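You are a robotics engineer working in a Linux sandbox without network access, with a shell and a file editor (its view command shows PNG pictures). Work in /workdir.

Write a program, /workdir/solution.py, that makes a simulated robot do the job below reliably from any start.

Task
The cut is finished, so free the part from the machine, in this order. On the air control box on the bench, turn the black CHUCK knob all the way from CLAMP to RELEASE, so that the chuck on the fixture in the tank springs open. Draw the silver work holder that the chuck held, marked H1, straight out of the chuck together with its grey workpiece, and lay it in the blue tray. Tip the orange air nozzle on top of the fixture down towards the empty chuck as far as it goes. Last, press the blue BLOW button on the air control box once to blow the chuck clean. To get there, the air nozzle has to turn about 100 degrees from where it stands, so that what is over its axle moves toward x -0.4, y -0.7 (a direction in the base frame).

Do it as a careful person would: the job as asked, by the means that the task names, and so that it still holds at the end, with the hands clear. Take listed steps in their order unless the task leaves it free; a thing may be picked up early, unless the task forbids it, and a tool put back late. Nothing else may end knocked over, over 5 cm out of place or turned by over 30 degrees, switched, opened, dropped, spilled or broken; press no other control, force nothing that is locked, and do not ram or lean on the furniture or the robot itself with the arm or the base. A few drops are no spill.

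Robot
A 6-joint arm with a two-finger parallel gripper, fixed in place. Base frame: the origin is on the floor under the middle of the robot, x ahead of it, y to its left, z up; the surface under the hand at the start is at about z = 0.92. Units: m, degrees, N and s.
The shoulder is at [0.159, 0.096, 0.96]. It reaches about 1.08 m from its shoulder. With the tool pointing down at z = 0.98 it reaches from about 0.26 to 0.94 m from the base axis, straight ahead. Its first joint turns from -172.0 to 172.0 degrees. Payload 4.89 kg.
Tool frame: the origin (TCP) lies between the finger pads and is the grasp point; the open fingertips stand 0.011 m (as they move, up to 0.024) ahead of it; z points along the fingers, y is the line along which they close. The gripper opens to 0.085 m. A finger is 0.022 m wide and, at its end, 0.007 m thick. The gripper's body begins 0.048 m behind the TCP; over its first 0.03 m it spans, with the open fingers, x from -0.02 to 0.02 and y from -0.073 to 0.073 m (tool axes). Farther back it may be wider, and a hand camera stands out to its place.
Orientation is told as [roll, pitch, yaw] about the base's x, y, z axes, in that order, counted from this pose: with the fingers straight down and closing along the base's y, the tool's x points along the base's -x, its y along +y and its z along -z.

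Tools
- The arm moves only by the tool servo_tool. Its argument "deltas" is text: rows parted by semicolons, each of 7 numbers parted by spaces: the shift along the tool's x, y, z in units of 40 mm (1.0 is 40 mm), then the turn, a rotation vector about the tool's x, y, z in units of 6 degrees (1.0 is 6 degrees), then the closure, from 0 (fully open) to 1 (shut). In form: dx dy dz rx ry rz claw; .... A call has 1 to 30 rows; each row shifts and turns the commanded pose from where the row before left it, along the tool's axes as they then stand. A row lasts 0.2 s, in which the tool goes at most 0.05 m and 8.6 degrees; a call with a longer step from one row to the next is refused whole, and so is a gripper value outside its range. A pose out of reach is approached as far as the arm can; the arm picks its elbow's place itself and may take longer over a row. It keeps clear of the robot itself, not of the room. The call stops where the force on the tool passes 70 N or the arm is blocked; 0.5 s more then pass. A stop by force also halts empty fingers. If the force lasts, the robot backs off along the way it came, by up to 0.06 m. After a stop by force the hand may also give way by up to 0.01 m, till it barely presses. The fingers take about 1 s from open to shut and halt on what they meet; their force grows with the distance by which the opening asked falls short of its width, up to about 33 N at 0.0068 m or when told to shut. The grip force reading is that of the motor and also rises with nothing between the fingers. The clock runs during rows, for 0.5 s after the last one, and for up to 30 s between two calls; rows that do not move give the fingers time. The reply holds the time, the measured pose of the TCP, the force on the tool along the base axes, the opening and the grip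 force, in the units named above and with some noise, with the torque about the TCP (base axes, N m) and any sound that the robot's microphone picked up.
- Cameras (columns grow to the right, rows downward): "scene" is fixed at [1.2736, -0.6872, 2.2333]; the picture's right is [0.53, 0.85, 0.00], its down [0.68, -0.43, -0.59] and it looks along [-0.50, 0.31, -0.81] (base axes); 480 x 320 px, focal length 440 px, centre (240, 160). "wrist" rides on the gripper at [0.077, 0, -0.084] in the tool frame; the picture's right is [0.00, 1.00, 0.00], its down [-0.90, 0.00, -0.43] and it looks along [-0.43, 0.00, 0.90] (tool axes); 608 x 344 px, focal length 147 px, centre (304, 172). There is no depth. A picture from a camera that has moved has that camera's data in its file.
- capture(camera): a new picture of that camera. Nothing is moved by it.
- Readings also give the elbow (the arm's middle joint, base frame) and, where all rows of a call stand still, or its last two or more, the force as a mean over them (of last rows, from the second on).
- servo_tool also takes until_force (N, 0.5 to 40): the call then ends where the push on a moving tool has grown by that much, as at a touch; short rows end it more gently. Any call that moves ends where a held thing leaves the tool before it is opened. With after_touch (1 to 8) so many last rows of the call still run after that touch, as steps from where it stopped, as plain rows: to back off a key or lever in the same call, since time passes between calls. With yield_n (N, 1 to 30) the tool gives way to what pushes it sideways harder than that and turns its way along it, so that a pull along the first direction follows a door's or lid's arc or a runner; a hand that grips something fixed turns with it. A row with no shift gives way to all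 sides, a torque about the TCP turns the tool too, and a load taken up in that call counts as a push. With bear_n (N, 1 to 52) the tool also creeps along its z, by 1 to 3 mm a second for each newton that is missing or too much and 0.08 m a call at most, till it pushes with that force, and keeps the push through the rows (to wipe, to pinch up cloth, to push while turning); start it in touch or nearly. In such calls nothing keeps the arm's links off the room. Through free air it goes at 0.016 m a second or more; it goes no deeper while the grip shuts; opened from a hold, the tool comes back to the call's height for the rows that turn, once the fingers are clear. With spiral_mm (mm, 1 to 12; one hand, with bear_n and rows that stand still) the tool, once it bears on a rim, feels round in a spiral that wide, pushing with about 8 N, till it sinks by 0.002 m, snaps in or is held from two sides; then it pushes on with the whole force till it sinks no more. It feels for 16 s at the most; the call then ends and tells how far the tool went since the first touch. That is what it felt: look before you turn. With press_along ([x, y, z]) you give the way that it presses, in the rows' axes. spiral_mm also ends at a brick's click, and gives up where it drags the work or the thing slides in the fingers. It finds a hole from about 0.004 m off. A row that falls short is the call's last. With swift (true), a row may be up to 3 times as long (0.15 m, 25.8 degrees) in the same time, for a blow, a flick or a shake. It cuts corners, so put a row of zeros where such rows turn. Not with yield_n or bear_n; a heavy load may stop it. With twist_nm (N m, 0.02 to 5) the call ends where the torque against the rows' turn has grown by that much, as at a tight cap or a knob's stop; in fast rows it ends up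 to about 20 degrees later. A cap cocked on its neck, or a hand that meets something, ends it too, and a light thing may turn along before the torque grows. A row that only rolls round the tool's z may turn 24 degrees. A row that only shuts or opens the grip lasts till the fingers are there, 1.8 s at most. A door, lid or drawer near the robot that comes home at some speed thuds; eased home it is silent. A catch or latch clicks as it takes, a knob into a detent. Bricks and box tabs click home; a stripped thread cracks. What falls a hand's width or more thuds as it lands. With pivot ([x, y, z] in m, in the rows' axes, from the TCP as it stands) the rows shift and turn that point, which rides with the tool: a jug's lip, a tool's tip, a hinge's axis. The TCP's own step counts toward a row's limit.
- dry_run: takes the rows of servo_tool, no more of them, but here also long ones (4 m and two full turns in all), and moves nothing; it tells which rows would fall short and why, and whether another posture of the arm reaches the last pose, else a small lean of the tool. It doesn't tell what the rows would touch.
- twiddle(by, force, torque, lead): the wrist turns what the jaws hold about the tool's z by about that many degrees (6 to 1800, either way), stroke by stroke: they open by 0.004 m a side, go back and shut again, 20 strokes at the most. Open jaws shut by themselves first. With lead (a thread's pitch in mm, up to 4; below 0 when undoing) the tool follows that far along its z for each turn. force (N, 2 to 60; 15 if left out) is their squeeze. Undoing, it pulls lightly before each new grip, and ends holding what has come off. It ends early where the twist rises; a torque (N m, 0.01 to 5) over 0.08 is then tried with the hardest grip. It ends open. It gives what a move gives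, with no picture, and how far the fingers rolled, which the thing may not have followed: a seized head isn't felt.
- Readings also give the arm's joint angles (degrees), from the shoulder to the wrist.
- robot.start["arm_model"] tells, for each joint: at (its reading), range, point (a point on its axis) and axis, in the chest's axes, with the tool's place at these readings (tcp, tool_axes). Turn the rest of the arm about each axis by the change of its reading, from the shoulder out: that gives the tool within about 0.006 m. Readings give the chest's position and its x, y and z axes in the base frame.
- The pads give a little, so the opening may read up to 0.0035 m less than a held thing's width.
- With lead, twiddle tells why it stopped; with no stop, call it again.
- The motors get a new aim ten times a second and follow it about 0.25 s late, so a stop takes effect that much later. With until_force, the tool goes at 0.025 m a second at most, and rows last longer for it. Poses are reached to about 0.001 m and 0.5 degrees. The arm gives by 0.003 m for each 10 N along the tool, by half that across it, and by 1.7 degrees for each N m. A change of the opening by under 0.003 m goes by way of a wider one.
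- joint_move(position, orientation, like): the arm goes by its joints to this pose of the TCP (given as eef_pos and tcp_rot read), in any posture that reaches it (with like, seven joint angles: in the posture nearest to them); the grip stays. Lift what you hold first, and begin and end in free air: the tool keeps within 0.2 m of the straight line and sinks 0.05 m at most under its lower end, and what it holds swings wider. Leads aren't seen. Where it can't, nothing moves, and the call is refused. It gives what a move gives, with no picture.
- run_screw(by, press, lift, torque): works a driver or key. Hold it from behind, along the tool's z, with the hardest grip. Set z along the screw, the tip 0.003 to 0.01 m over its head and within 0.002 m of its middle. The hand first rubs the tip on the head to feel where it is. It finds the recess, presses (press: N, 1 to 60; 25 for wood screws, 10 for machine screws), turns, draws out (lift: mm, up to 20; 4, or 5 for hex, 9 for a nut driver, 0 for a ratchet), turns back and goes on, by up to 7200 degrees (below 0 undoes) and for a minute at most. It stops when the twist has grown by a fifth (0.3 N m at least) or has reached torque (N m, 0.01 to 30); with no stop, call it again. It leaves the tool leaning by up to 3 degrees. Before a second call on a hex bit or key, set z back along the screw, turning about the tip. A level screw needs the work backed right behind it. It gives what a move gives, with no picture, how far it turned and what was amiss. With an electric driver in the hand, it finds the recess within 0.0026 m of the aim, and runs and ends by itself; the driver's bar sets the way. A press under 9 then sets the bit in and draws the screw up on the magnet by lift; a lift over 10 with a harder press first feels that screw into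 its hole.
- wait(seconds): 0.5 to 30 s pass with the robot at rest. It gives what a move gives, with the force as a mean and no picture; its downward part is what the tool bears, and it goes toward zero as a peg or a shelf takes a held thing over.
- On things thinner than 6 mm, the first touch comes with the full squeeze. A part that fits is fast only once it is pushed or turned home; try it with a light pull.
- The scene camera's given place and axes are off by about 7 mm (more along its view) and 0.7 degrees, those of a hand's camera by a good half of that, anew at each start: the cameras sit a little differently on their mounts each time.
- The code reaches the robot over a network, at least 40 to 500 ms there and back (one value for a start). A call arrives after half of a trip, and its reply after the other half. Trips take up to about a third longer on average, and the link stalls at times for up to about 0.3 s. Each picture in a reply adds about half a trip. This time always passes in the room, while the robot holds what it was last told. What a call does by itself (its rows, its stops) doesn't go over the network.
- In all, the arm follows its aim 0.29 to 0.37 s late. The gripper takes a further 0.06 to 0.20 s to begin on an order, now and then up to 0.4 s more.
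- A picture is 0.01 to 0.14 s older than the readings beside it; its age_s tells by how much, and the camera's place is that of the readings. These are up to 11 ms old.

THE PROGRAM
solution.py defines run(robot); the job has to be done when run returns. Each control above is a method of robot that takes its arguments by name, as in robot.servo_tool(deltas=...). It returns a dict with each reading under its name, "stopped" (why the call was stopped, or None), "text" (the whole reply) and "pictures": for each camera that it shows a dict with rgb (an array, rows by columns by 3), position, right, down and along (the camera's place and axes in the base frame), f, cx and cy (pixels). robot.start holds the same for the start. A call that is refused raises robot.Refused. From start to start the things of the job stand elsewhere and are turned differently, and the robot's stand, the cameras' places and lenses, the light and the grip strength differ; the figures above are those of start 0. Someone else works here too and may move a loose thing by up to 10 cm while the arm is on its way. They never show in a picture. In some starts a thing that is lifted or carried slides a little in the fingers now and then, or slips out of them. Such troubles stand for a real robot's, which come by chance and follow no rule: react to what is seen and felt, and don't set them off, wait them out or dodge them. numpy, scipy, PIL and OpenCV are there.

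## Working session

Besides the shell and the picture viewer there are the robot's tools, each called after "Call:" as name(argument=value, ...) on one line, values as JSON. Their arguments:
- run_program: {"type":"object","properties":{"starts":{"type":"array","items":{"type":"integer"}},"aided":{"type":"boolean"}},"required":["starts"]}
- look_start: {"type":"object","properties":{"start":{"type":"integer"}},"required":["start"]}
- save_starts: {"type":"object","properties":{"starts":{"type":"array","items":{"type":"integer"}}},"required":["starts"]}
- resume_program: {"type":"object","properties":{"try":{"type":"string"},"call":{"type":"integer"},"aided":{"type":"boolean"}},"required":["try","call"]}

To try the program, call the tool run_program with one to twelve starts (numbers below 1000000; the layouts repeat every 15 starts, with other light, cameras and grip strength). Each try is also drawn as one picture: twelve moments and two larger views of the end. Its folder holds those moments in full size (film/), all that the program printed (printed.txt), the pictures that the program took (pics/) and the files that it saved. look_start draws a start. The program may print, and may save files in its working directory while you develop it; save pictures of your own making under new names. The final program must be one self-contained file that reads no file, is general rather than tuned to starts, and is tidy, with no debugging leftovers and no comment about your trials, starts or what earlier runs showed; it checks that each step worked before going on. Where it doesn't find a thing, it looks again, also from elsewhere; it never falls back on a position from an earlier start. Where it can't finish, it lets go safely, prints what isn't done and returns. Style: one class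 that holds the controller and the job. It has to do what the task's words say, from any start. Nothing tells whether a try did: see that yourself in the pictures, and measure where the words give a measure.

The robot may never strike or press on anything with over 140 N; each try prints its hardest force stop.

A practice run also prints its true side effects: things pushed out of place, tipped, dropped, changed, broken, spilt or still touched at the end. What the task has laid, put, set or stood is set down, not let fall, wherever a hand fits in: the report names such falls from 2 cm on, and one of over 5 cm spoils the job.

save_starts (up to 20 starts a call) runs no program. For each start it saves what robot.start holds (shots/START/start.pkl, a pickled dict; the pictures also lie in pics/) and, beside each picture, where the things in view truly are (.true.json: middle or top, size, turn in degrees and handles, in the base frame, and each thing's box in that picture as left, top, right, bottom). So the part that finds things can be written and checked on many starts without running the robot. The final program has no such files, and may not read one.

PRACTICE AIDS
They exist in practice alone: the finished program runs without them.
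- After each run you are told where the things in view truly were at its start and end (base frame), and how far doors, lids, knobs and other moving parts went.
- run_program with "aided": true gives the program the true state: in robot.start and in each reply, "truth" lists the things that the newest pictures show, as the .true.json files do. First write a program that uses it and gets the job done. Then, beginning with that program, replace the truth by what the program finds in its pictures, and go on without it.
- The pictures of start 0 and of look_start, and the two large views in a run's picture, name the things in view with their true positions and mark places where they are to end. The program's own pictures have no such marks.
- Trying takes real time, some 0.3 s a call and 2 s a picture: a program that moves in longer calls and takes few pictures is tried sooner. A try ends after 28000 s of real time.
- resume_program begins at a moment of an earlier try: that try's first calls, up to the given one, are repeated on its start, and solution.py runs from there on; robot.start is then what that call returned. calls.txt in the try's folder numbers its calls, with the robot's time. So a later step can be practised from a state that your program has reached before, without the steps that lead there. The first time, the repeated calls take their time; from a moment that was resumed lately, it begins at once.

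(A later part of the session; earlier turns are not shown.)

```bash
cd /workdir; sed -n 420,947p main.py
```

```text
    def spot_tray(self, view):
        """The tray's frame: the rectangle of its size that best covers a large blue patch."""
        cell, half = 0.002, 150
        votes = np.where(self.mask(view, "blue"), 1.0, np.where(view["hidden"], 0.0, -0.5))
        steps = np.arange(-half, half + 1) * cell
        grid = np.stack(np.meshgrid(steps, steps, [0.0]), axis=-1)[:, :, 0]
        size = tuple(int(side / cell) | 1 for side in TRAY_SIZE)
        best, best_score = None, 0.08
        for spot in self.blobs(view, "blue", TRAY_RIM_Z, 0.04, 0.3):
            if np.linalg.norm(spot - self.shoulder) > 1.15:
                continue
            top = self.sample(votes, self.project(view, spot + grid))
            for yaw in np.arange(-90, 90, 1.5):
                spin = cv2.getRotationMatrix2D((half, half), yaw, 1)
                scores = cv2.blur(cv2.warpAffine(top, spin, top.shape), size,
                                  borderType=cv2.BORDER_CONSTANT)
                if scores.max() > best_score:
                    best_score = scores.max()
                    middle = grid[scores >= 0.997 * best_score].mean(0)
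                    best = np.r_[place(np.r_[spot, yaw], middle), yaw]
        return best

    def spot_holder(self, views, near):
        """The pose of a holder that lies near a place, by the straight edges of its top faces."""
        cell, half = 0.002, 140
        steps = np.arange(-half, half + 1) * cell
        grid = np.stack(np.meshgrid(steps, steps, [0.0]), axis=-1)[:, :, 0]
        middle = np.r_[near[:2], LYING_Z]
        heights = {z for faces in HOLDER_TOPS for *_, z in faces}
        tops = {z: [] for z in heights}
        from_box = ((middle + grid - self.box[:3]) @ turn(Z, self.box[3]))[..., :2]
        on_box = ((from_box > PLATE[0, :2] - 0.025) & (from_box < PLATE[2, :2] + 0.025)).all(-1)
        for view in views:
            metal = np.sqrt(view["rgb"][..., 0]) - 0.15 * self.mask(view, "blue")
            for z in heights:
                pixels = self.project(view, middle + grid + z * Z)
                tops[z].append(np.where(on_box | (self.sample(view["hidden"], pixels, 1) > 0),
                                        np.nan, self.sample(metal, pixels)))

        def edge(slopes, x, y, width, length):
            """For each place of the holder, how plainly one of its edges shows."""
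            size = int(width / cell) | 1, int(length / cell) | 1
            plain = np.mean([np.sqrt(np.abs(cv2.blur(slope, size))) for slope in slopes], axis=0)
            return np.roll(plain, (-round(y / cell), -round(x / cell)), axis=(0, 1))

        best, best_score = None, 0.36
        for yaw in np.arange(0, 360, 3):
            spin = cv2.getRotationMatrix2D((half, half), float(yaw), 1)
            slopes = {z: np.nan_to_num([np.gradient(cv2.warpAffine(
                top, spin, top.shape, borderValue=np.nan)) for top in tops[z]]) for z in heights}
            for faces in HOLDER_TOPS:
                edges = []
                for x, end, root, z in faces:
                    edges += [edge(slopes[z][:, 1], side, (end + root) / 2, 0, abs(root - end))
                              for side in (-x, x)] + [edge(slopes[z][:, 0], 0, end, 2 * x, 0)]
                # All edges have to show but one, which glare may hide.
                scores = np.mean(edges, axis=0) + np.partition(edges, 1, axis=0)[1]
                if scores.max() > best_score:
                    best_score = scores.max()
                    spot = grid[np.unravel_index(scores.argmax(), scores.shape)]
                    best = place(np.r_[middle, yaw], spot), turn(Z, yaw)
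        return best

    def search(self, spot, name, views):
        """Spot a thing in these views, or else look round for it from high up."""
        places = [None] + [self.shoulder + turn(Z, pan) @ [0.5, 0, 0.34]
                           for pan in (0, 40, 80, 20, -40, -80)]
        for p in places:
            if p is not None:
                goal = p, hand_axes(bearing(p - self.shoulder))
                start = self.aim = self.pose()
                up = self.gate(start, p[2], 0.6)
                self.follow(self.between(start, up) + self.between(up, goal, swing=True), rest=2)
                views = (self.look(camera) for camera in ("wrist", "scene"))
            for view in views:
                frame = spot(view)
                if frame is not None:
                    return frame
        raise RuntimeError(f"the {name} was not found")

    def adjust(self, frame, height, misses, calibrate, scale):
        """Fit a frame, and the camera's mount if asked, so that its misses (pixels) vanish."""
        def residuals(x):
            if calibrate:
                self.mount = x[5:].copy()
            leeway = [0.03, 0.03, 0.002, 5.0, 1.0] + [0.006] * 3 + [0.6] * 3
            errors = misses(x[:4]) - x[4]
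            errors = np.sign(errors) * scale * np.sqrt(np.log1p((errors / scale) ** 2))
            return np.r_[errors, np.r_[x[:4] - guess, x[4], self.mount] / leeway]

        guess = np.r_[frame[:2], height, frame[3]]
        x = np.r_[frame, 0.0, self.mount if calibrate else []]
        x = least_squares(residuals, x, x_scale="jac", max_nfev=30).x
        residuals(x)
        return x[:4], np.median(np.abs(misses(x[:4]) - x[4]))

    def nozzle_outline(self, view):
        """Pixels round the orange patch that lies nearest to where the nozzle is expected."""
        _, labels, stats, middles = cv2.connectedComponentsWithStats(
            np.uint8(self.mask(view, "orange")))
        origin, rays = self.rays(view, middles[1:])
        aside = np.linalg.norm(np.cross(self.machine[:3] - origin, rays), axis=1)
        weights = stats[1:, cv2.CC_STAT_AREA] * (aside < 0.07)
        if not (weights > 20).any():
            return np.zeros((0, 2))
        patch = cv2.resize(np.float32(labels == 1 + weights.argmax()), None, fx=4, fy=4) > 0.5
        rings, _ = cv2.findContours(np.uint8(patch), cv2.RETR_EXTERNAL, cv2.CHAIN_APPROX_NONE)
        pixels = (max(rings, key=len)[::5, 0] + 0.5) / 4 - 0.5
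        return pixels[self.sample(view["hidden"], pixels, 1) == 0]

    def nozzle_misses(self, view, outline, frame, angle=0.0):
        """How far, in pixels, the outline lies from that of a nozzle tipped by this angle."""
        spout = chain(SPOUT)
        spout[:, :3] = spout[:, :3] @ turn(NOZZLE_AXIS, angle).T
        balls = np.vstack([spout, chain(SOCKET)])
        origin, rays = self.rays(view, outline)
        aside = np.linalg.norm(np.cross(place(frame, balls[:, :3]) - origin, rays[:, None]), axis=2)
        return (aside - balls[:, 3]).min(1) * view["f"] / np.linalg.norm(frame[:3] - origin)

    def contrast(self, view, lines, frames):
        """For each frame, how sharply the picture changes across these level lines."""
        grey = np.sqrt(view["rgb"].mean(2))
        total = 0.0
        for a, b in lines:
            across = 0.0012 * unit(np.cross(np.subtract(b, a), Z))
            pairs = np.linspace(a, b, 16)[:, None] + [across, -across]
            pixels = self.project(view, np.array([place(frame, pairs) for frame in frames]))
            shown = self.sample(view["hidden"], pixels, 1).max(2) == 0
            change = np.abs(np.diff(self.sample(grey, pixels))[..., 0])
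            total = total + (np.sqrt(change) * shown).mean(1)
        return total / len(lines)

    def fit_machine(self, views, calibrate):
        """Place the machine by the nozzle's outline and turn it by the holder's sides."""
        def misses(frame):
            return np.concatenate([self.nozzle_misses(*seen, frame) for seen in outlines])

        outlines = [(view, self.nozzle_outline(view)) for view in views]
        outlines = [(view, outline) for view, outline in outlines if len(outline) > 20]
        if len(outlines) < min(3, len(views)):
            return False
        frame = self.machine
        for scale, free in ((30, False), (3, calibrate), (1, calibrate)):
            frame, miss = self.adjust(frame, NOZZLE_Z, misses, free, scale)
        trials = [np.r_[place(frame, X * shift), frame[3] + yaw]
                  for shift in np.linspace(-0.001, 0.001, 3) for yaw in np.arange(-7, 7, 0.1)]
        holders = [np.r_[place(trial, CHUCK_MOUTH + BALANCE), trial[3]] for trial in trials]
        scores = np.mean([self.contrast(view, HOLDER_SIDES, holders) for view in views], axis=0)
        self.machine = trials[int(scores.argmax())]
        return miss < 1.0 and scores.max() > max(0.12, 1.8 * np.median(scores))

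    def plate_edge(self, view, a, b, reach):
        """Pixels, within reach of the line from a to b, at which the white plate begins."""
        points = np.linspace(a, b, 42)[1:-1]
        pixels = self.project(view, points)
        across = unit(self.project(view, points + 1e-3 * (b - a)) - pixels)[:, ::-1] * [1, -1]
        scans = pixels[:, None] + across[:, None] * np.arange(-reach, reach, 0.25)[:, None]
        rise = gaussian_filter1d(self.sample(view["rgb"].min(2), scans), 3, order=1, mode="nearest")
        near_peak = np.abs(np.arange(rise.shape[1]) - rise.argmax(1)[:, None]) < 7
        weights = np.maximum(rise - 0.6 * rise.max(1, keepdims=True), 1e-9) * near_peak
        good = (self.sample(view["hidden"], scans, 1).max(1) == 0) & (rise.max(1) > 0.012)
        return ((scans * weights[..., None]).sum(1) / weights.sum(1, keepdims=True))[good]

    def fit_box(self, views):
        """Place the box, and calibrate the wrist camera, by the edges of the white plate."""
        def misses(frame):
            corners, errors = place(frame, PLATE), []
            for view, i, pixels in edges:
                origin, axes = self.camera(view)
                line = np.cross(corners[i - 1] - origin, corners[i] - origin) @ axes
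                flat = pixels - [view["cx"] - 0.5, view["cy"] - 0.5]
                errors.append((flat @ line[:2] + view["f"] * line[2]) / np.hypot(*line[:2]))
            return np.concatenate(errors)

        for reach in (10, 6, 3, 3):
            corners = place(self.box, PLATE)
            edges = [(view, i, self.plate_edge(view, corners[i - 1], corners[i], reach))
                     for view in views for i in range(4)]
            if sum(len(pixels) for _, _, pixels in edges) < 50 * len(views):
                return False
            self.box, miss = self.adjust(self.box, PLATE_Z, misses, len(views) > 2, reach / 8)
        return miss < 0.4

    def knob_angle(self, views):
        """How far the knob stands from CLAMP towards RELEASE."""
        angles = np.arange(-20, KNOB_TURN + 21)
        return angles[sum(self.knob_scores(view, angles) for view in views).argmax()]

    def knob_scores(self, view, angles):
        """For each angle, how well a knob that stands so covers the dark shape on the plate."""
        ring = np.array([turn(Z, a) @ X for a in range(0, 360, 15)])
        skirt = np.vstack([SKIRT_RADIUS * ring + z * Z for z in (0, SKIRT_HEIGHT)])
        drum = np.vstack([0.023 * ring + z * Z for z in (0, 0.028)])
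        around = self.project(view, place(self.box, drum))
        corner, zoom = around.min(0), 120 / np.ptp(around, axis=0).max()
        pixels = corner + np.mgrid[:120, :120][::-1].transpose(1, 2, 0) / zoom
        light = self.sample(view["rgb"].min(2), pixels)

        def shape(*parts):
            image = np.zeros((120, 120), np.uint8)
            for part in parts:
                outline = (self.project(view, place(self.box, part)) - corner) * zoom
                cv2.fillConvexPoly(image, cv2.convexHull(np.int32(outline.round())), 1)
            return image > 0

        shapes = np.array([shape(skirt, FIN @ turn(Z, angle).T) for angle in angles])
        swept = shapes.any(0) & (self.sample(view["hidden"], pixels, 1) == 0)
        dark = np.clip(0.65 * np.percentile(light, 70) - light, -0.15, 0.15) * swept
        return (shapes * dark).sum((1, 2))

    def nozzle_angle(self, view):
        """How far the nozzle is tipped."""
        outline = self.nozzle_outline(view)
        if len(outline) < 20:
            raise RuntimeError("the nozzle can't be seen")
        angles = np.arange(-10, NOZZLE_TURN + 16)
        misses = [np.abs(self.nozzle_misses(view, outline, self.machine, a)) for a in angles]
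        return angles[np.minimum(misses, 4).mean(1).argmin()]

    def over_machine(self, x, y, z, heading):
        p = place(self.machine, [x, y, z])
        return [(p, hand_axes(self.machine[3] - 45, lean, -45 - heading)) for lean in (0, 10, 20)]

    def leans(self, least):
        """Headings and leans with which the hand may work on the box, the most upright first."""
        return [(self.box[3] + heading, lean)
                for lean in range(least, 51, 5) for heading in (10, 0, 20, 30)]

    def over_box(self, x, z, roll, least=0):
        return [(place(self.box, [x, 0, z]), hand_axes(heading, lean, roll))
                for heading, lean in self.leans(least)]

    def survey(self):
        """Find the fixture and the box, roughly from afar and then exactly from close by."""
        start = [self.view(self.robot.start["pictures"][c], c) for c in ("scene", "wrist")]
        for views in (start, []):
            self.machine = self.search(self.spot_machine, "fixture", views)
            fixture = [self.look_from(self.over_machine(-0.02, -0.05, 0.14, 0))]
            self.fit_machine(fixture, calibrate=False)
            fixture += [self.look_from(self.over_machine(*spot)) for spot in (
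                (0, -0.04, 0.08, -80), (0, 0.02, 0.08, 90), (0, -0.06, 0.08, 90))]
            if self.fit_machine(fixture, calibrate=True):
                break
        else:
            raise RuntimeError("the fixture could not be measured")
        for views in (start, []):
            self.box = self.search(self.spot_box, "control box", views)
            close = [self.look_from(self.over_box(-0.1, 0.12, 0, 25))]
            seen = self.spot_box(close[0])
            self.box = self.box if seen is None else seen
            self.fit_box(close)
            close += [self.look_from(self.over_box(*spot)) for spot in (
                (-0.02, 0.11, -95), (-0.02, 0.09, 0, 30), (-0.02, 0.11, 95))]
            if self.fit_box(close) and self.fit_machine(fixture, calibrate=False):
                break
        else:
            raise RuntimeError("the control box could not be measured")
        self.tray = self.search(self.spot_tray, "tray", [close[0]] + start)

    # -------------------------------------------------------------------- knob

    def knob_path(self, begin):
        """Poses that turn the knob's fin from an angle to past its stop, as squarely as may be."""
        def pose(angle, along):
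            fin = turn(Z, self.box[3] + angle) @ X
            across = unit(np.cross(fin, along))
            axes = np.stack([np.cross(across, along), across, along], axis=1)
            p = 0.001 * fin + 0.022 * Z - 0.0145 * along
            # Leaning fingers hold the fin higher up, so that they can open above the skirt.
            lowest = p[2] - np.abs(axes[2]) @ (TIP + 0.012 * Y)
            up = np.cross(fin, across)
            return self.box[:3] + p + up / up[2] * max(0, SKIRT_HEIGHT + 0.003 - lowest), axes

        def squarest(angle):
            face = turn(Z, self.box[3] + min(angle, KNOB_TURN)) @ Y
            ways = [hand_axes(self.box[3] + heading, lean)[:, 2]
                    for heading in range(0, 91, 10) for lean in range(0, 51, 5)]
            ways.sort(key=lambda way: abs(way @ face) + 0.6 * np.hypot(*way[:2]))
            return self.choose(ways, lambda way: [raised(pose(angle, way), height)
                                                  for height in (0, 0.06)], room=0.015)

        angles = np.linspace(begin, KNOB_TURN + 14, 27)
        ways = unit(np.linspace(squarest(angles[0]), squarest(angles[-1]), len(angles)))
        return [pose(angle, way) for angle, way in zip(angles, ways)]

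    def turn_knob(self):
        angle = 0
        for _ in range(4):
            path = self.knob_path(angle)
            self.travel(raised(path[0], 0.06))
            self.grip(ROUND_FIN)
            self.approach(path[0], "knob")
            self.grip(SHUT)
            if self.reading["width"] > 0.004 and not self.follow(path[1:19], twist_nm=1.2):
                self.follow(path[19:], twist_nm=0.4)
            self.grip(ROUND_FIN)
            p, axes = self.aim
            self.follow([(p - 0.015 * axes[:, 2], axes), raised(self.aim, 0.06)], step=0.015)
            self.grip(OPEN)
            angle = self.knob_angle([self.look(), self.look_from(self.over_box(-0.02, 0.11, -95))])
            if angle > KNOB_TURN - 7:
                return
        raise RuntimeError(f"the knob is turned by only about {angle} degrees")

    # ------------------------------------------------------------------ holder

    @staticmethod
    def holding(holder, held):
        """The tool pose that goes with a pose of the holder, for this hold on it."""
        axes = holder[1] @ held[1].T
        return holder[0] - axes @ held[0], axes

    def holds(self):
        return abs(self.reading["width"] - HOLDER_WIDTH) < 0.008

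    def in_chuck(self, droop=0.0, drawn=0.0):
        """The holder's pose in the chuck, hanging by an angle or drawn out by a length."""
        axes = turn(X, droop)
        return (place(self.machine, CHUCK_MOUTH + axes @ BALANCE - drawn * Y),
                turn(Z, self.machine[3]) @ axes)

    def in_tray(self):
        """Poses in which the holder may lie in the tray, the most central first."""
        poses = []
        for aside, skew in ((0, 0), (0, 15), (0, -15), (0.03, 0), (-0.03, 0), (0, 28), (0, -28)):
            for way in (90, -90):
                axes = turn(Z, self.tray[3] + way + skew)
                p = place(self.tray, aside * Y) - HOLDER_MIDDLE * axes[:, 1]
                poses.append((np.r_[p[:2], LYING_Z], axes))
        return poses

    def room_in_tray(self, holder):
        """How far a holder at this pose keeps from the tray's walls."""
        corners = (holder[0] + HOLDER_CORNERS @ holder[1].T - self.tray[:3]) @ turn(Z, self.tray[3])
        return (np.divide(TRAY_SIZE, 2) - TRAY_WALL - np.abs(corners[:, :2])).min()

    def plan(self, holds, stations):
        """A hold and a pose in the tray that suit the arm there and at the holder's stations."""
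        options = [(held, spot) for held in holds for spot in self.in_tray()]
        return self.choose(options, lambda option: [
            raised(self.holding(holder, option[0]), height)
            for holder in stations + [option[1]] for height in (0, HOVER)])

    @staticmethod
    def ways_to_hold(headings):
        """Holds from above at the point of balance, the most upright first."""
        grips = [hand_axes(heading, -lean).T for lean in (0, 10, 20, 28) for heading in headings]
        return [(-0.003 * axes[:, 2], axes) for axes in grips]

    def draw_holder(self):
        stations = [self.in_chuck(droop=DROOP), self.in_chuck(), self.in_chuck(drawn=DRAW)]
        held, _ = self.plan(self.ways_to_hold([90]), stations)
        hanging, level, drawn = (self.holding(holder, held) for holder in stations)
        self.travel(raised(hanging, HOVER))
        self.approach(hanging, "holder")
        self.grip(SHUT)
        if not self.holds():
            raise RuntimeError("the fingers did not close on the holder")
        if self.feel(raised(level, SAG), force=25) or self.feel(raised(drawn, SAG), force=20):
            raise RuntimeError("the chuck does not let go of the holder")
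        self.held = held
        self.move(raised(drawn, HOVER), step=0.02)
        if not self.holds():
            raise RuntimeError("the holder is no longer in the fingers")

    def see_tray(self):
        self.tray = self.search(self.spot_tray, "tray", (self.look(c) for c in ("wrist", "scene")))

    def see_holder(self, near):
        """Find the lying holder in pictures from both sides of a place, then from higher up."""
        heading = bearing(near - self.shoulder)
        for height in (0.13, 0.2):
            frame = np.r_[near[:2], LYING_Z + height, heading]
            views = [self.look_from([(place(frame, [back, side, 0]), hand_axes(heading, lean))
                                     for back, lean in ((0, 15), (0, 0), (-0.03, 25), (-0.06, 40))
                                     for side in (aside, 0, -aside / 2)])
                     for aside in (0.03, -0.03)]
            holder = self.spot_holder(views, near)
            if holder:
                return holder
        raise RuntimeError("the holder can't be seen on the bench")

    def set_down(self, lowest):
        """Lower the holder, to this pose at most, till something else bears its weight."""
        for _ in range(6):
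            if not self.follow([lowest], step=0.004, until_force=9):
                return False
            self.follow([raised(self.pose(), -0.003)], rest=3)
            if self.force()[2] > -0.4 * HOLDER_WEIGHT:
                return True
        return False

    def let_go(self):
        self.grip(ROUND_HOLDER)
        self.held = None
        self.move(raised(self.pose(), np.clip(FREE_Z - self.pose()[0][2], 0, HOVER)), step=0.02)
        self.grip(OPEN)

    def carry_to_tray(self):
        """Set the holder down where the tray was seen to stand just before."""
        for attempt in range(6):
            _, spot = self.plan([self.held], [])
            down = self.holding(spot, self.held)
            self.travel(raised(down, HOVER))
            self.move(raised(down, 0.07))
            self.see_tray()
            if self.room_in_tray(spot) > 0.008 and self.set_down(raised(down, -0.02)):
                # A high touch is the rim, or else a holder that has slid down in the fingers.
                if self.pose()[0][2] - down[0][2] < 0.02 + 0.004 * attempt:
                    return
            self.move(raised(down, HOVER))
        raise RuntimeError("the holder could not be set down in the tray")

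    def pick_up(self, holder):
        held, _ = self.plan(self.ways_to_hold([90, -90]), [holder])
        down = self.holding(holder, held)
        self.travel(raised(down, HOVER))
        if self.feel(down, force=8):
            self.move(raised(self.pose(), 0.012))
        self.grip(SHUT)
        if not self.holds():
            raise RuntimeError("the holder could not be picked up again")
        self.held = held
        self.move(raised(down, HOVER), step=0.015)

    def lay_holder(self):
        for _ in range(3):
            try:
                self.carry_to_tray()
            except RuntimeError:
                self.grip(SHUT)
                if self.holds():
                    raise
            last = self.pose()[0]
            self.let_go()
            if (last - self.machine[:3]) @ turn(Z, self.machine[3]) @ Y < BENCH_BEGINS:
                raise RuntimeError("the holder slipped out of the fingers over the tank")
            holder = self.see_holder(last)
            self.see_tray()
            if self.room_in_tray(holder) > -0.006:
                return
            self.pick_up(holder)
        raise RuntimeError("the holder does not lie in the tray")

    # ------------------------------------------------------- nozzle and button

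    def tip_nozzle(self):
        """Push the spout round its joint with an edge of the shut fingers, up to its stop."""
        def pose(axes, angle):
            spout = turn(Z, 44 + angle) @ -X
            edge = [TIP[0], TIP[1] * np.clip(3 * spout[0], -1, 1), 0.012]
            behind = 0.03 * spout - 0.0055 * np.cross(Z, spout)
            return self.machine[:3] + joint @ behind - axes @ edge, axes

        heading = self.machine[3] + bearing(NOZZLE_AXIS)
        lean = np.degrees(np.arccos(-NOZZLE_AXIS[2]))
        joint = hand_axes(heading, lean)
        ways = [hand_axes(heading + a, lean - b) for a, b in ((0, 0), (9, 0), (9, 8), (9, 15))]
        way = self.choose(ways, lambda w: [raised(pose(w, a), height) for a in (-12, NOZZLE_TURN)
                                           for height in (0, 0.07)], room=0.03)
        angle = 0
        for _ in range(3):
            self.travel(raised(pose(way, angle - 12), 0.07))
            self.grip(SHUT)
            self.approach(pose(way, angle - 12), "nozzle")
            path = [pose(way, a) for a in np.linspace(angle - 8, NOZZLE_TURN + 22, 30)]
            at_stop = self.follow(path, until_force=8)
            self.move(pose(way, NOZZLE_TURN - 20))
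            self.move(raised(self.aim, 0.07))
            self.grip(OPEN)
            angle = self.nozzle_angle(self.look_from(self.over_machine(0.01, -0.02, 0.085, 0)))
            if at_stop and angle > NOZZLE_TURN - 10:
                return
        raise RuntimeError(f"the nozzle is tipped by only about {angle} degrees")

    def press_blow(self):
        """Press the button home, once, with the lowest edge of the shut fingertips."""
        def pose(way, height):
            axes = hand_axes(*way)
            return place(self.box, BUTTON + [-0.002, 0, height]) - axes @ (TIP * [1, 0, 1]), axes

        way = self.choose(self.leans(25), lambda w: [pose(w, -0.005), pose(w, 0.07)], room=0.015)
        self.travel(pose(way, 0.07))
        self.grip(SHUT)
        self.approach(pose(way, 0.006), "button")
        touched = self.follow([pose(way, -0.018)], step=0.001, until_force=10)
        depth = pose(way, 0)[0][2] - self.pose()[0][2]
        clicked = "click" in self.reading["text"]
        self.move(pose(way, 0.07))
        if not (clicked or touched and 0.0035 < depth < 0.009):
            raise RuntimeError("the button did not go in")

    # --------------------------------------------------------------------- job

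    def withdraw(self):
        """Put down what is still held, and take the open hand up and away."""
        if self.held and self.holds():
            down = self.holding(self.plan([self.held], [])[1], self.held)
            self.travel(raised(down, HOVER))
            if not self.set_down(raised(down, -0.02)):
                raise RuntimeError("there is nothing to set the holder down on")
        if self.reading["width"] > 0.004:
            self.let_go()
        self.travel(self.gate(self.pose(), 1.23, 0.6))
        self.grip(OPEN)

    def work(self):
        steps = [(self.survey, "find the fixture, the control box and the tray"),
                 (self.turn_knob, "turn the CHUCK knob to RELEASE"),
                 (self.draw_holder, "draw the holder out of the chuck"),
                 (self.lay_holder, "lay the holder in the tray"),
                 (self.tip_nozzle, "tip the air nozzle down"),
                 (self.press_blow, "press BLOW")]
        try:
            while steps:
                steps[0][0]()
                steps.pop(0)
        except (RuntimeError, self.robot.Refused) as trouble:
            print(f"Stopped, as {trouble}. Not done: {'; '.join(name for _, name in steps)}.")
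        try:
            if self.machine is not None:
                self.withdraw()
        except (RuntimeError, self.robot.Refused) as trouble:
            print(f"The hand is not drawn back, as {trouble}.")


def run(robot):
    Unloader(robot).work()
```

```bash
cd /workdir; cp main.py main_final_backup.py; printf 'def run(robot):\n    robot.capture(camera="wrist")\n' > solution.py; cat solution.py; head -3 runs/019_start3004/calls.txt; ls runs | grep -i -E "resum|109"
```

```text
def run(robot):
    robot.capture(camera="wrist")
1 5.7 s servo_tool
2 5.8 s capture
3 9.6 s servo_tool
013_start109
014_start109
```

Call:
resume_program(try="019_start3004", call=67, aided=true)

```text
start 3004: the program ran to its end; ended at 190 s after 1 calls; force stops 0; side effects: blow key is still touched; picture: runs/020_start3004/film.png
truly, at the start (base frame, m): chuck valve middle [0.832, -0.236, 0.982], turned to 90.0 degrees (shut 0.0, open 90.0); work holder middle [0.115, -0.742, 0.915], turned 169.0 degrees; finished parts tray top [0.406, -0.281, 0.923], turned 131.0 degrees; air nozzle middle [0.201, -0.666, 0.994], turned to 0.0 degrees (shut 0.0, open 100.0); blow button middle [0.78, -0.276, 0.977], slid to -0.0 (shut 0.0, open 0.005); finished parts tray middle [0.406, -0.281, 0.935], turned 131.0 degrees
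truly, at the end (base frame, m): chuck valve middle [0.832, -0.235, 0.982], turned to -0.0 degrees (shut 0.0, open 90.0); work holder middle [0.442, -0.306, 0.949], turned 128.0 degrees; finished parts tray top [0.406, -0.281, 0.923], turned 131.0 degrees; air nozzle middle [0.193, -0.66, 0.981], turned to 100.0 degrees (shut 0.0, open 100.0); blow button middle [0.78, -0.276, 0.972], slid to 0.0045 (shut 0.0, open 0.005); air supply valve middle [0.895, -0.174, 0.982], turned to 90.0 degrees (shut 0.0, open 90.0); hex key middle [0.919, -0.014, 0.922], turned -125.0 degrees; sponge middle [0.997, -0.063, 0.936]; work holder middle [1.079, -0.202, 0.945], turned -45.0 degrees; finished parts tray middle [0.406, -0.281, 0.935], turned 131.0 degrees; metal workpiece middle [0.394, -0.246, 0.949], turned 128.0 degrees; work holder middle [1.15, -0.16, 0.945], turned -45.0 degrees; rubber stamp middle [1.11, -0.021, 0.959], turned -135.0 degrees
truly, parts that move: chuck valve turns from 0 (shut) to 90 (open) degrees: 90 at the start, -0 to 90 on the way, -0 at the end; air nozzle turns from 0 (shut) to 100 (open) degrees: 0 at the start, 0 to 100 on the way, 100 at the end; blow button slides from 0 (shut) to 5 (open) mm: -0 at the start, -0 to 4.6 on the way, 4.5 at the end; chuck turns from 0 (shut) to 360 (open) degrees: -0 at the start, -0 to -0 on the way, 0 at the end; air supply valve turns from 0 (shut) to 90 (open) degrees: 90 at the start, 90 to 90 on the way, 90 at the end; top drawer slides from 0 (shut) to 420 (open) mm: 0 at the start, 0 to 0 on the way, 0 at the end; tank door slides from 0 (shut) to 270 (open) mm: 270 at the start, 270 to 270 on the way, 270 at the end
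```

Call:
resume_program(try="019_start4509", call=70, aided=true)

```text
start 4509: the program ran to its end; ended at 192 s after 1 calls; force stops 0; side effects: blow key is still touched; picture: runs/021_start4509/film.png
truly, at the start (base frame, m): chuck valve middle [0.307, 0.762, 0.982], turned to 90.0 degrees (shut 0.0, open 90.0); work holder middle [0.812, 0.045, 0.915], turned -101.0 degrees; finished parts tray top [0.148, 0.511, 0.923], turned -111.0 degrees; air nozzle middle [0.737, 0.13, 0.994], turned to 0.0 degrees (shut 0.0, open 100.0); blow button middle [0.347, 0.709, 0.977], slid to -0.0 (shut 0.0, open 0.005); finished parts tray middle [0.148, 0.511, 0.935], turned -111.0 degrees
truly, at the end (base frame, m): chuck valve middle [0.306, 0.762, 0.982], turned to -0.0 degrees (shut 0.0, open 90.0); work holder middle [0.162, 0.554, 0.949], turned -111.0 degrees; finished parts tray top [0.148, 0.511, 0.923], turned -111.0 degrees; air nozzle middle [0.731, 0.122, 0.981], turned to 100.0 degrees (shut 0.0, open 100.0); blow button middle [0.347, 0.709, 0.972], slid to 0.0044 (shut 0.0, open 0.005); air supply valve middle [0.245, 0.824, 0.982], turned to 90.0 degrees (shut 0.0, open 90.0); finished parts tray middle [0.148, 0.511, 0.935], turned -111.0 degrees; hex key middle [0.085, 0.849, 0.922], turned -35.0 degrees; top drawer middle [0.248, 0.506, 0.801], slid to 0.0 (shut 0.0, open 0.42); sponge middle [0.134, 0.926, 0.936]; metal workpiece middle [0.134, 0.482, 0.949], turned -111.0 degrees; work holder middle [0.273, 1.008, 0.945], turned 45.0 degrees; work holder middle [0.231, 1.079, 0.945], turned 45.0 degrees; second drawer middle [0.246, 0.504, 0.665], slid to 0.0 (shut 0.0, open 0.42); rubber stamp middle [0.092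, 1.039, 0.959], turned -45.0 degrees; nail brush middle [-0.021, 0.955, 0.937], turned -45.0 degrees
truly, parts that move: chuck valve turns from 0 (shut) to 90 (open) degrees: 90 at the start, -0 to 90 on the way, -0 at the end; air nozzle turns from 0 (shut) to 100 (open) degrees: 0 at the start, 0 to 100 on the way, 100 at the end; blow button slides from 0 (shut) to 5 (open) mm: -0 at the start, -0 to 4.4 on the way, 4.4 at the end; chuck turns from 0 (shut) to 360 (open) degrees: -0 at the start, -0 to -0 on the way, -0 at the end; air supply valve turns from 0 (shut) to 90 (open) degrees: 90 at the start, 90 to 90 on the way, 90 at the end; top drawer slides from 0 (shut) to 420 (open) mm: 0 at the start, 0 to 0 on the way, 0 at the end; second drawer slides from 0 (shut) to 420 (open) mm: 0 at the start, 0 to 0 on the way, 0 at the end; tank door slides from 0 (shut) to 270 (open) mm: 270 at the start, 270 to 270 on the way, 270 at the end
```

Call:
resume_program(try="019_start7513", call=73, aided=true)

```text
start 7513: the program ran to its end; ended at 220 s after 1 calls; force stops 0; side effects: blow key is still touched; picture: runs/022_start7513/film.png
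truly, at the start (base frame, m): chuck valve middle [0.806, 0.671, 0.982], turned to 90.0 degrees (shut 0.0, open 90.0); work holder middle [0.656, -0.193, 0.915], turned -146.0 degrees; finished parts tray top [0.559, 0.404, 0.923], turned 99.0 degrees; air nozzle middle [0.663, -0.079, 0.994], turned to 0.0 degrees (shut 0.0, open 100.0)
truly, at the end (base frame, m): chuck valve middle [0.805, 0.672, 0.982], turned to -0.0 degrees (shut 0.0, open 90.0); work holder middle [0.576, 0.438, 0.949], turned -79.0 degrees; finished parts tray top [0.559, 0.404, 0.923], turned 99.0 degrees; air nozzle middle [0.653, -0.081, 0.981], turned to 100.0 degrees (shut 0.0, open 100.0); blow button middle [0.797, 0.606, 0.972], slid to 0.0043 (shut 0.0, open 0.005); air supply valve middle [0.806, 0.759, 0.982], turned to 90.0 degrees (shut 0.0, open 90.0); hex key middle [0.71, 0.89, 0.922], turned -80.0 degrees; sponge middle [0.8, 0.91, 0.936]; finished parts tray middle [0.559, 0.404, 0.935], turned 99.0 degrees; metal workpiece middle [0.588, 0.362, 0.949], turned -79.0 degrees; work holder middle [0.956, 0.87, 0.945], turned 0.0 degrees; work holder middle [0.976, 0.95, 0.945], turned 0.0 degrees; rubber stamp middle [0.85, 1.02, 0.959], turned -90.0 degrees; nail brush middle [0.71, 1.04, 0.937], turned -90.0 degrees
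truly, parts that move: chuck valve turns from 0 (shut) to 90 (open) degrees: 90 at the start, -0 to 90 on the way, -0 at the end; air nozzle turns from 0 (shut) to 100 (open) degrees: 0 at the start, 0 to 100 on the way, 100 at the end; chuck turns from 0 (shut) to 360 (open) degrees: -0 at the start, -0 to -0 on the way, -0 at the end; air supply valve turns from 0 (shut) to 90 (open) degrees: 90 at the start, 90 to 90 on the way, 90 at the end; top drawer slides from 0 (shut) to 420 (open) mm: 0 at the start, 0 to 0 on the way, 0 at the end; second drawer slides from 0 (shut) to 420 (open) mm: 0 at the start, 0 to 0 on the way, 0 at the end; tank door slides from 0 (shut) to 270 (open) mm: 270 at the start, 270 to 270 on the way, 270 at the end; probe head slides from 0 (shut) to 75 (open) mm: 0 at the start, 0 to 0 on the way, 0 at the end
```

```bash
cd /workdir; cp main.py solution.py; cmp main.py solution.py && echo restored; grep -i -h -E "click|hiss|sound" runs/016_start*/printed.txt | cut -c1-260 | head -30
```

```text
restored
```

Call:
run_program(starts=[15000,16501,18002,19506,21007,22511,24014])

```text
start 15000: the program ran to its end; ended at 224 s after 78 calls; force stops 0; side effects: none; picture: runs/023_start15000/film.png
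truly, at the start (base frame, m): chuck valve middle [0.974, -0.095, 0.982], turned to 90.0 degrees (shut 0.0, open 90.0); work holder middle [0.257, -0.6, 0.915], turned 169.0 degrees; finished parts tray top [0.816, 0.071, 0.923], turned -146.0 degrees; air nozzle middle [0.342, -0.525, 0.994], turned to 0.0 degrees (shut 0.0, open 100.0); blow button middle [0.921, -0.135, 0.977], slid to -0.0 (shut 0.0, open 0.005)
truly, at the end (base frame, m): chuck valve middle [0.974, -0.093, 0.982], turned to -0.0 degrees (shut 0.0, open 90.0); work holder middle [0.786, 0.05, 0.949], turned 34.0 degrees; finished parts tray top [0.816, 0.071, 0.923], turned -146.0 degrees; air nozzle middle [0.334, -0.518, 0.981], turned to 100.0 degrees (shut 0.0, open 100.0); blow button middle [0.921, -0.135, 0.977], slid to -0.0 (shut 0.0, open 0.005); finished parts tray middle [0.816, 0.071, 0.935], turned -146.0 degrees; metal workpiece middle [0.85, 0.093, 0.949], turned 34.0 degrees
truly, parts that move: chuck valve turns from 0 (shut) to 90 (open) degrees: 90 at the start, -0 to 90 on the way, -0 at the end; air nozzle turns from 0 (shut) to 100 (open) degrees: 0 at the start, 0 to 100 on the way, 100 at the end; blow button slides from 0 (shut) to 5 (open) mm: -0 at the start, -0 to 4.3 on the way, -0 at the end; chuck turns from 0 (shut) to 360 (open) degrees: -0 at the start, -0 to -0 on the way, -0 at the end; clamp screw turns from 0 (shut) to 180 (open) degrees: 0 at the start, 0 to 0 on the way, 0 at the end; air supply valve turns from 0 (shut) to 90 (open) degrees: 90 at the start, 90 to 90 on the way, 90 at the end; tank door slides from 0 (shut) to 270 (open) mm: 270 at the start, 270 to 270 on the way, 270 at the end

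start 16501: the program ran to its end; ended at 223 s after 75 calls; force stops 0; side effects: none; picture: runs/023_start16501/film.png
truly, at the start (base frame, m): chuck valve middle [1.044, -0.166, 0.982], turned to 90.0 degrees (shut 0.0, open 90.0); work holder middle [0.327, -0.671, 0.915], turned 169.0 degrees; finished parts tray top [0.731, -0.041, 0.923], turned 145.0 degrees; air nozzle middle [0.413, -0.595, 0.994], turned to 0.0 degrees (shut 0.0, open 100.0); blow button middle [0.992, -0.205, 0.977], slid to -0.0 (shut 0.0, open 0.005)
truly, at the end (base frame, m): chuck valve middle [1.044, -0.164, 0.982], turned to -0.0 degrees (shut 0.0, open 90.0); work holder middle [0.709, -0.009, 0.949], turned -35.0 degrees; finished parts tray top [0.731, -0.041, 0.923], turned 145.0 degrees; air nozzle middle [0.405, -0.589, 0.981], turned to 100.0 degrees (shut 0.0, open 100.0); blow button middle [0.992, -0.205, 0.977], slid to -0.0 (shut 0.0, open 0.005); metal workpiece middle [0.772, -0.054, 0.949], turned -35.0 degrees; finished parts tray middle [0.731, -0.041, 0.935], turned 145.0 degrees
truly, parts that move: chuck valve turns from 0 (shut) to 90 (open) degrees: 90 at the start, -0 to 90 on the way, -0 at the end; air nozzle turns from 0 (shut) to 100 (open) degrees: 0 at the start, 0 to 100 on the way, 100 at the end; blow button slides from 0 (shut) to 5 (open) mm: -0 at the start, -0 to 4.7 on the way, -0 at the end; chuck turns from 0 (shut) to 360 (open) degrees: -0 at the start, -0 to -0 on the way, 0 at the end; clamp screw turns from 0 (shut) to 180 (open) degrees: 0 at the start, 0 to 0 on the way, 0 at the end; air supply valve turns from 0 (shut) to 90 (open) degrees: 90 at the start, 90 to 90 on the way, 90 at the end;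 tank door slides from 0 (shut) to 270 (open) mm: 270 at the start, 270 to 270 on the way, 270 at the end; top drawer slides from 0 (shut) to 420 (open) mm: 0 at the start, 0 to 0 on the way, 0 at the end

start 18002: the program ran to its end; ended at 212 s after 74 calls; force stops 0; side effects: none; picture: runs/023_start18002/film.png
truly, at the start (base frame, m): chuck valve middle [0.236, 0.974, 0.982], turned to 90.0 degrees (shut 0.0, open 90.0); work holder middle [0.742, 0.257, 0.915], turned -101.0 degrees; finished parts tray top [0.298, 0.608, 0.923], turned -131.0 degrees; air nozzle middle [0.666, 0.342, 0.994], turned to 0.0 degrees (shut 0.0, open 100.0); blow button middle [0.276, 0.921, 0.977], slid to -0.0 (shut 0.0, open 0.005); finished parts tray middle [0.298, 0.608, 0.935], turned -131.0 degrees
truly, at the end (base frame, m): chuck valve middle [0.234, 0.974, 0.982], turned to 0.0 degrees (shut 0.0, open 90.0); work holder middle [0.302, 0.648, 0.949], turned -132.0 degrees; finished parts tray top [0.298, 0.608, 0.923], turned -131.0 degrees; air nozzle middle [0.66, 0.334, 0.981], turned to 100.0 degrees (shut 0.0, open 100.0); blow button middle [0.276, 0.921, 0.977], slid to -0.0 (shut 0.0, open 0.005); metal workpiece middle [0.252, 0.589, 0.949], turned -132.0 degrees; finished parts tray middle [0.298, 0.608, 0.935], turned -131.0 degrees
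truly, parts that move: chuck valve turns from 0 (shut) to 90 (open) degrees: 90 at the start, -0 to 90 on the way, 0 at the end; air nozzle turns from 0 (shut) to 100 (open) degrees: 0 at the start, 0 to 100 on the way, 100 at the end; blow button slides from 0 (shut) to 5 (open) mm: -0 at the start, -0 to 4.2 on the way, -0 at the end; chuck turns from 0 (shut) to 360 (open) degrees: -0 at the start, -0 to -0 on the way, -0 at the end; clamp screw turns from 0 (shut) to 180 (open) degrees: 0 at the start, 0 to 0 on the way, 0 at the end; air supply valve turns from 0 (shut) to 90 (open) degrees: 90 at the start, 90 to 90 on the way, 90 at the end; tank door slides from 0 (shut) to 270 (open) mm: 270 at the start, 270 to 270 on the way, 270 at the end

start 19506: the program ran to its end; ended at 209 s after 74 calls; force stops 0; side effects: none; picture: runs/023_start19506/film.png
truly, at the start (base frame, m): chuck valve middle [0.856, 0.421, 0.982], turned to 90.0 degrees (shut 0.0, open 90.0); work holder middle [0.706, -0.443, 0.915], turned -146.0 degrees; finished parts tray top [0.65, 0.308, 0.923], turned -115.0 degrees; air nozzle middle [0.713, -0.329, 0.994], turned to 0.0 degrees (shut 0.0, open 100.0)
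truly, at the end (base frame, m): chuck valve middle [0.855, 0.423, 0.982], turned to -0.0 degrees (shut 0.0, open 90.0); work holder middle [0.636, 0.278, 0.949], turned 64.0 degrees; air nozzle middle [0.703, -0.331, 0.981], turned to 100.0 degrees (shut 0.0, open 100.0); blow button middle [0.847, 0.356, 0.977], slid to -0.0 (shut 0.0, open 0.005); metal workpiece middle [0.669, 0.347, 0.949], turned 64.0 degrees; finished parts tray middle [0.65, 0.308, 0.935], turned -114.0 degrees; top drawer middle [0.633, 0.282, 0.801], slid to 0.0 (shut 0.0, open 0.42); air supply valve middle [0.856, 0.509, 0.982], turned to 90.0 degrees (shut 0.0, open 90.0)
truly, parts that move: chuck valve turns from 0 (shut) to 90 (open) degrees: 90 at the start, -0 to 90 on the way, -0 at the end; air nozzle turns from 0 (shut) to 100 (open) degrees: 0 at the start, 0 to 100 on the way, 100 at the end; chuck turns from 0 (shut) to 360 (open) degrees: -0 at the start, -0 to -0 on the way, -0 at the end; clamp screw turns from 0 (shut) to 180 (open) degrees: 0 at the start, 0 to 180 on the way, 0 at the end; air supply valve turns from 0 (shut) to 90 (open) degrees: 90 at the start, 90 to 90 on the way, 90 at the end; blow button slides from 0 (shut) to 5 (open) mm: -0 at the start, -0 to -0 on the way, -0 at the end; tank door slides from 0 (shut) to 270 (open) mm: 270 at the start, 270 to 270 on the way, 270 at the end; top drawer slides from 0 (shut) to 420 (open) mm: 0 at the start, 0 to 0 on the way, 0 at the end

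start 21007: the program ran to its end; ended at 231 s after 79 calls; force stops 0; side effects: none; picture: runs/023_start21007/film.png
truly, at the start (base frame, m): chuck valve middle [0.165, 0.974, 0.982], turned to 90.0 degrees (shut 0.0, open 90.0); work holder middle [0.671, 0.257, 0.915], turned -101.0 degrees; finished parts tray top [0.166, 0.527, 0.923], turned -159.0 degrees; air nozzle middle [0.595, 0.342, 0.994], turned to 0.0 degrees (shut 0.0, open 100.0); blow button middle [0.205, 0.921, 0.977], slid to -0.0 (shut 0.0, open 0.005); finished parts tray middle [0.166, 0.527, 0.935], turned -159.0 degrees
truly, at the end (base frame, m): chuck valve middle [0.164, 0.974, 0.982], turned to -0.0 degrees (shut 0.0, open 90.0); work holder middle [0.127, 0.538, 0.949], turned 23.0 degrees; finished parts tray top [0.166, 0.527, 0.923], turned -159.0 degrees; air nozzle middle [0.589, 0.334, 0.981], turned to 100.0 degrees (shut 0.0, open 100.0); blow button middle [0.205, 0.921, 0.977], slid to -0.0 (shut 0.0, open 0.005); metal workpiece middle [0.199, 0.566, 0.949], turned 23.0 degrees; finished parts tray middle [0.166, 0.527, 0.935], turned -159.0 degrees; top drawer middle [0.106, 0.718, 0.801], slid to 0.0 (shut 0.0, open 0.42)
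truly, parts that move: chuck valve turns from 0 (shut) to 90 (open) degrees: 90 at the start, -0 to 90 on the way, -0 at the end; air nozzle turns from 0 (shut) to 100 (open) degrees: 0 at the start, 0 to 100 on the way, 100 at the end; blow button slides from 0 (shut) to 5 (open) mm: -0 at the start, -0 to 4.3 on the way, -0 at the end; chuck turns from 0 (shut) to 360 (open) degrees: -0 at the start, -0 to -0 on the way, 0 at the end; clamp screw turns from 0 (shut) to 180 (open) degrees: 0 at the start, 0 to 0 on the way, 0 at the end; air supply valve turns from 0 (shut) to 90 (open) degrees: 90 at the start, 90 to 90 on the way, 90 at the end; tank door slides from 0 (shut) to 270 (open) mm: 270 at the start, 270 to 270 on the way, 270 at the end; top drawer slides from 0 (shut) to 420 (open) mm: 0 at the start, 0 to 0 on the way, 0 at the end

start 22511: the program ran to its end; ended at 216 s after 74 calls; force stops 0; side effects: none; picture: runs/023_start22511/film.png
truly, at the start (base frame, m): chuck valve middle [0.856, 0.421, 0.982], turned to 90.0 degrees (shut 0.0, open 90.0); work holder middle [0.706, -0.443, 0.915], turned -146.0 degrees; finished parts tray top [0.614, 0.288, 0.923], turned 117.0 degrees; air nozzle middle [0.713, -0.329, 0.994], turned to 0.0 degrees (shut 0.0, open 100.0); blow button middle [0.847, 0.356, 0.977], slid to -0.0 (shut 0.0, open 0.005)
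truly, at the end (base frame, m): chuck valve middle [0.855, 0.423, 0.982], turned to -0.0 degrees (shut 0.0, open 90.0); work holder middle [0.601, 0.319, 0.949], turned -63.0 degrees; finished parts tray top [0.614, 0.288, 0.923], turned 117.0 degrees; air nozzle middle [0.703, -0.331, 0.981], turned to 100.0 degrees (shut 0.0, open 100.0); blow button middle [0.847, 0.356, 0.977], slid to -0.0 (shut 0.0, open 0.005); metal workpiece middle [0.635, 0.249, 0.949], turned -63.0 degrees; finished parts tray middle [0.614, 0.288, 0.935], turned 117.0 degrees; top drawer middle [0.633, 0.282, 0.801], slid to 0.0 (shut 0.0, open 0.42); air supply valve middle [0.856, 0.509, 0.982], turned to 90.0 degrees (shut 0.0, open 90.0)
truly, parts that move: chuck valve turns from 0 (shut) to 90 (open) degrees: 90 at the start, -0 to 90 on the way, -0 at the end; air nozzle turns from 0 (shut) to 100 (open) degrees: 0 at the start, 0 to 100 on the way, 100 at the end; blow button slides from 0 (shut) to 5 (open) mm: -0 at the start, -0 to 4.4 on the way, -0 at the end; chuck turns from 0 (shut) to 360 (open) degrees: -0 at the start, -0 to -0 on the way, -0 at the end; clamp screw turns from 0 (shut) to 180 (open) degrees: 0 at the start, 0 to 0 on the way, 0 at the end; air supply valve turns from 0 (shut) to 90 (open) degrees: 90 at the start, 90 to 90 on the way, 90 at the end; tank door slides from 0 (shut) to 270 (open) mm: 270 at the start, 270 to 270 on the way, 270 at the end; top drawer slides from 0 (shut) to 420 (open) mm: 0 at the start, 0 to 0 on the way, 0 at the end

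start 24014: the program ran to its end; ended at 218 s after 79 calls; force stops 0; side effects: none; picture: runs/023_start24014/film.png
truly, at the start (base frame, m): chuck valve middle [1.045, -0.095, 0.982], turned to 90.0 degrees (shut 0.0, open 90.0); work holder middle [0.327, -0.6, 0.915], turned 169.0 degrees; finished parts tray top [0.783, 0.073, 0.923], turned 106.0 degrees; air nozzle middle [0.413, -0.525, 0.994], turned to 0.0 degrees (shut 0.0, open 100.0); blow button middle [0.992, -0.134, 0.977], slid to -0.0 (shut 0.0, open 0.005)
truly, at the end (base frame, m): chuck valve middle [1.045, -0.093, 0.982], turned to -0.0 degrees (shut 0.0, open 90.0); work holder middle [0.773, 0.104, 0.949], turned -74.0 degrees; finished parts tray top [0.783, 0.073, 0.923], turned 106.0 degrees; air nozzle middle [0.405, -0.518, 0.981], turned to 100.0 degrees (shut 0.0, open 100.0); blow button middle [0.992, -0.134, 0.977], slid to -0.0 (shut 0.0, open 0.005); metal workpiece middle [0.795, 0.03, 0.949], turned -74.0 degrees; finished parts tray middle [0.783, 0.073, 0.935], turned 106.0 degrees
truly, parts that move: chuck valve turns from 0 (shut) to 90 (open) degrees: 90 at the start, -0 to 90 on the way, -0 at the end; air nozzle turns from 0 (shut) to 100 (open) degrees: 0 at the start, 0 to 100 on the way, 100 at the end; blow button slides from 0 (shut) to 5 (open) mm: -0 at the start, -0 to 4.6 on the way, -0 at the end; chuck turns from 0 (shut) to 360 (open) degrees: -0 at the start, -0 to -0 on the way, -0 at the end; clamp screw turns from 0 (shut) to 180 (open) degrees: 0 at the start, 0 to 0 on the way, 0 at the end; air supply valve turns from 0 (shut) to 90 (open) degrees: 90 at the start, 90 to 90 on the way, 90 at the end; tank door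 slides from 0 (shut) to 270 (open) mm: 270 at the start, 270 to 270 on the way, 270 at the end; top drawer slides from 0 (shut) to 420 (open) mm: 0 at the start, 0 to 0 on the way, 0 at the end
```

```bash
cd /workdir; ls runs/016_start*/ | head -30; tail -12 $(ls -d runs/016_start* | head -1)/printed.txt | cut -c1-300
```

```text
runs/016_start135/:
calls.txt
film
film.png
log.pkl
pics
printed.txt
solution.py
trace.txt

runs/016_start136/:
calls.txt
film
film.png
log.pkl
pics
printed.txt
solution.py
trace.txt

runs/016_start137/:
calls.txt
film
film.png
log.pkl
pics
printed.txt
solution.py
trace.txt

OK
```

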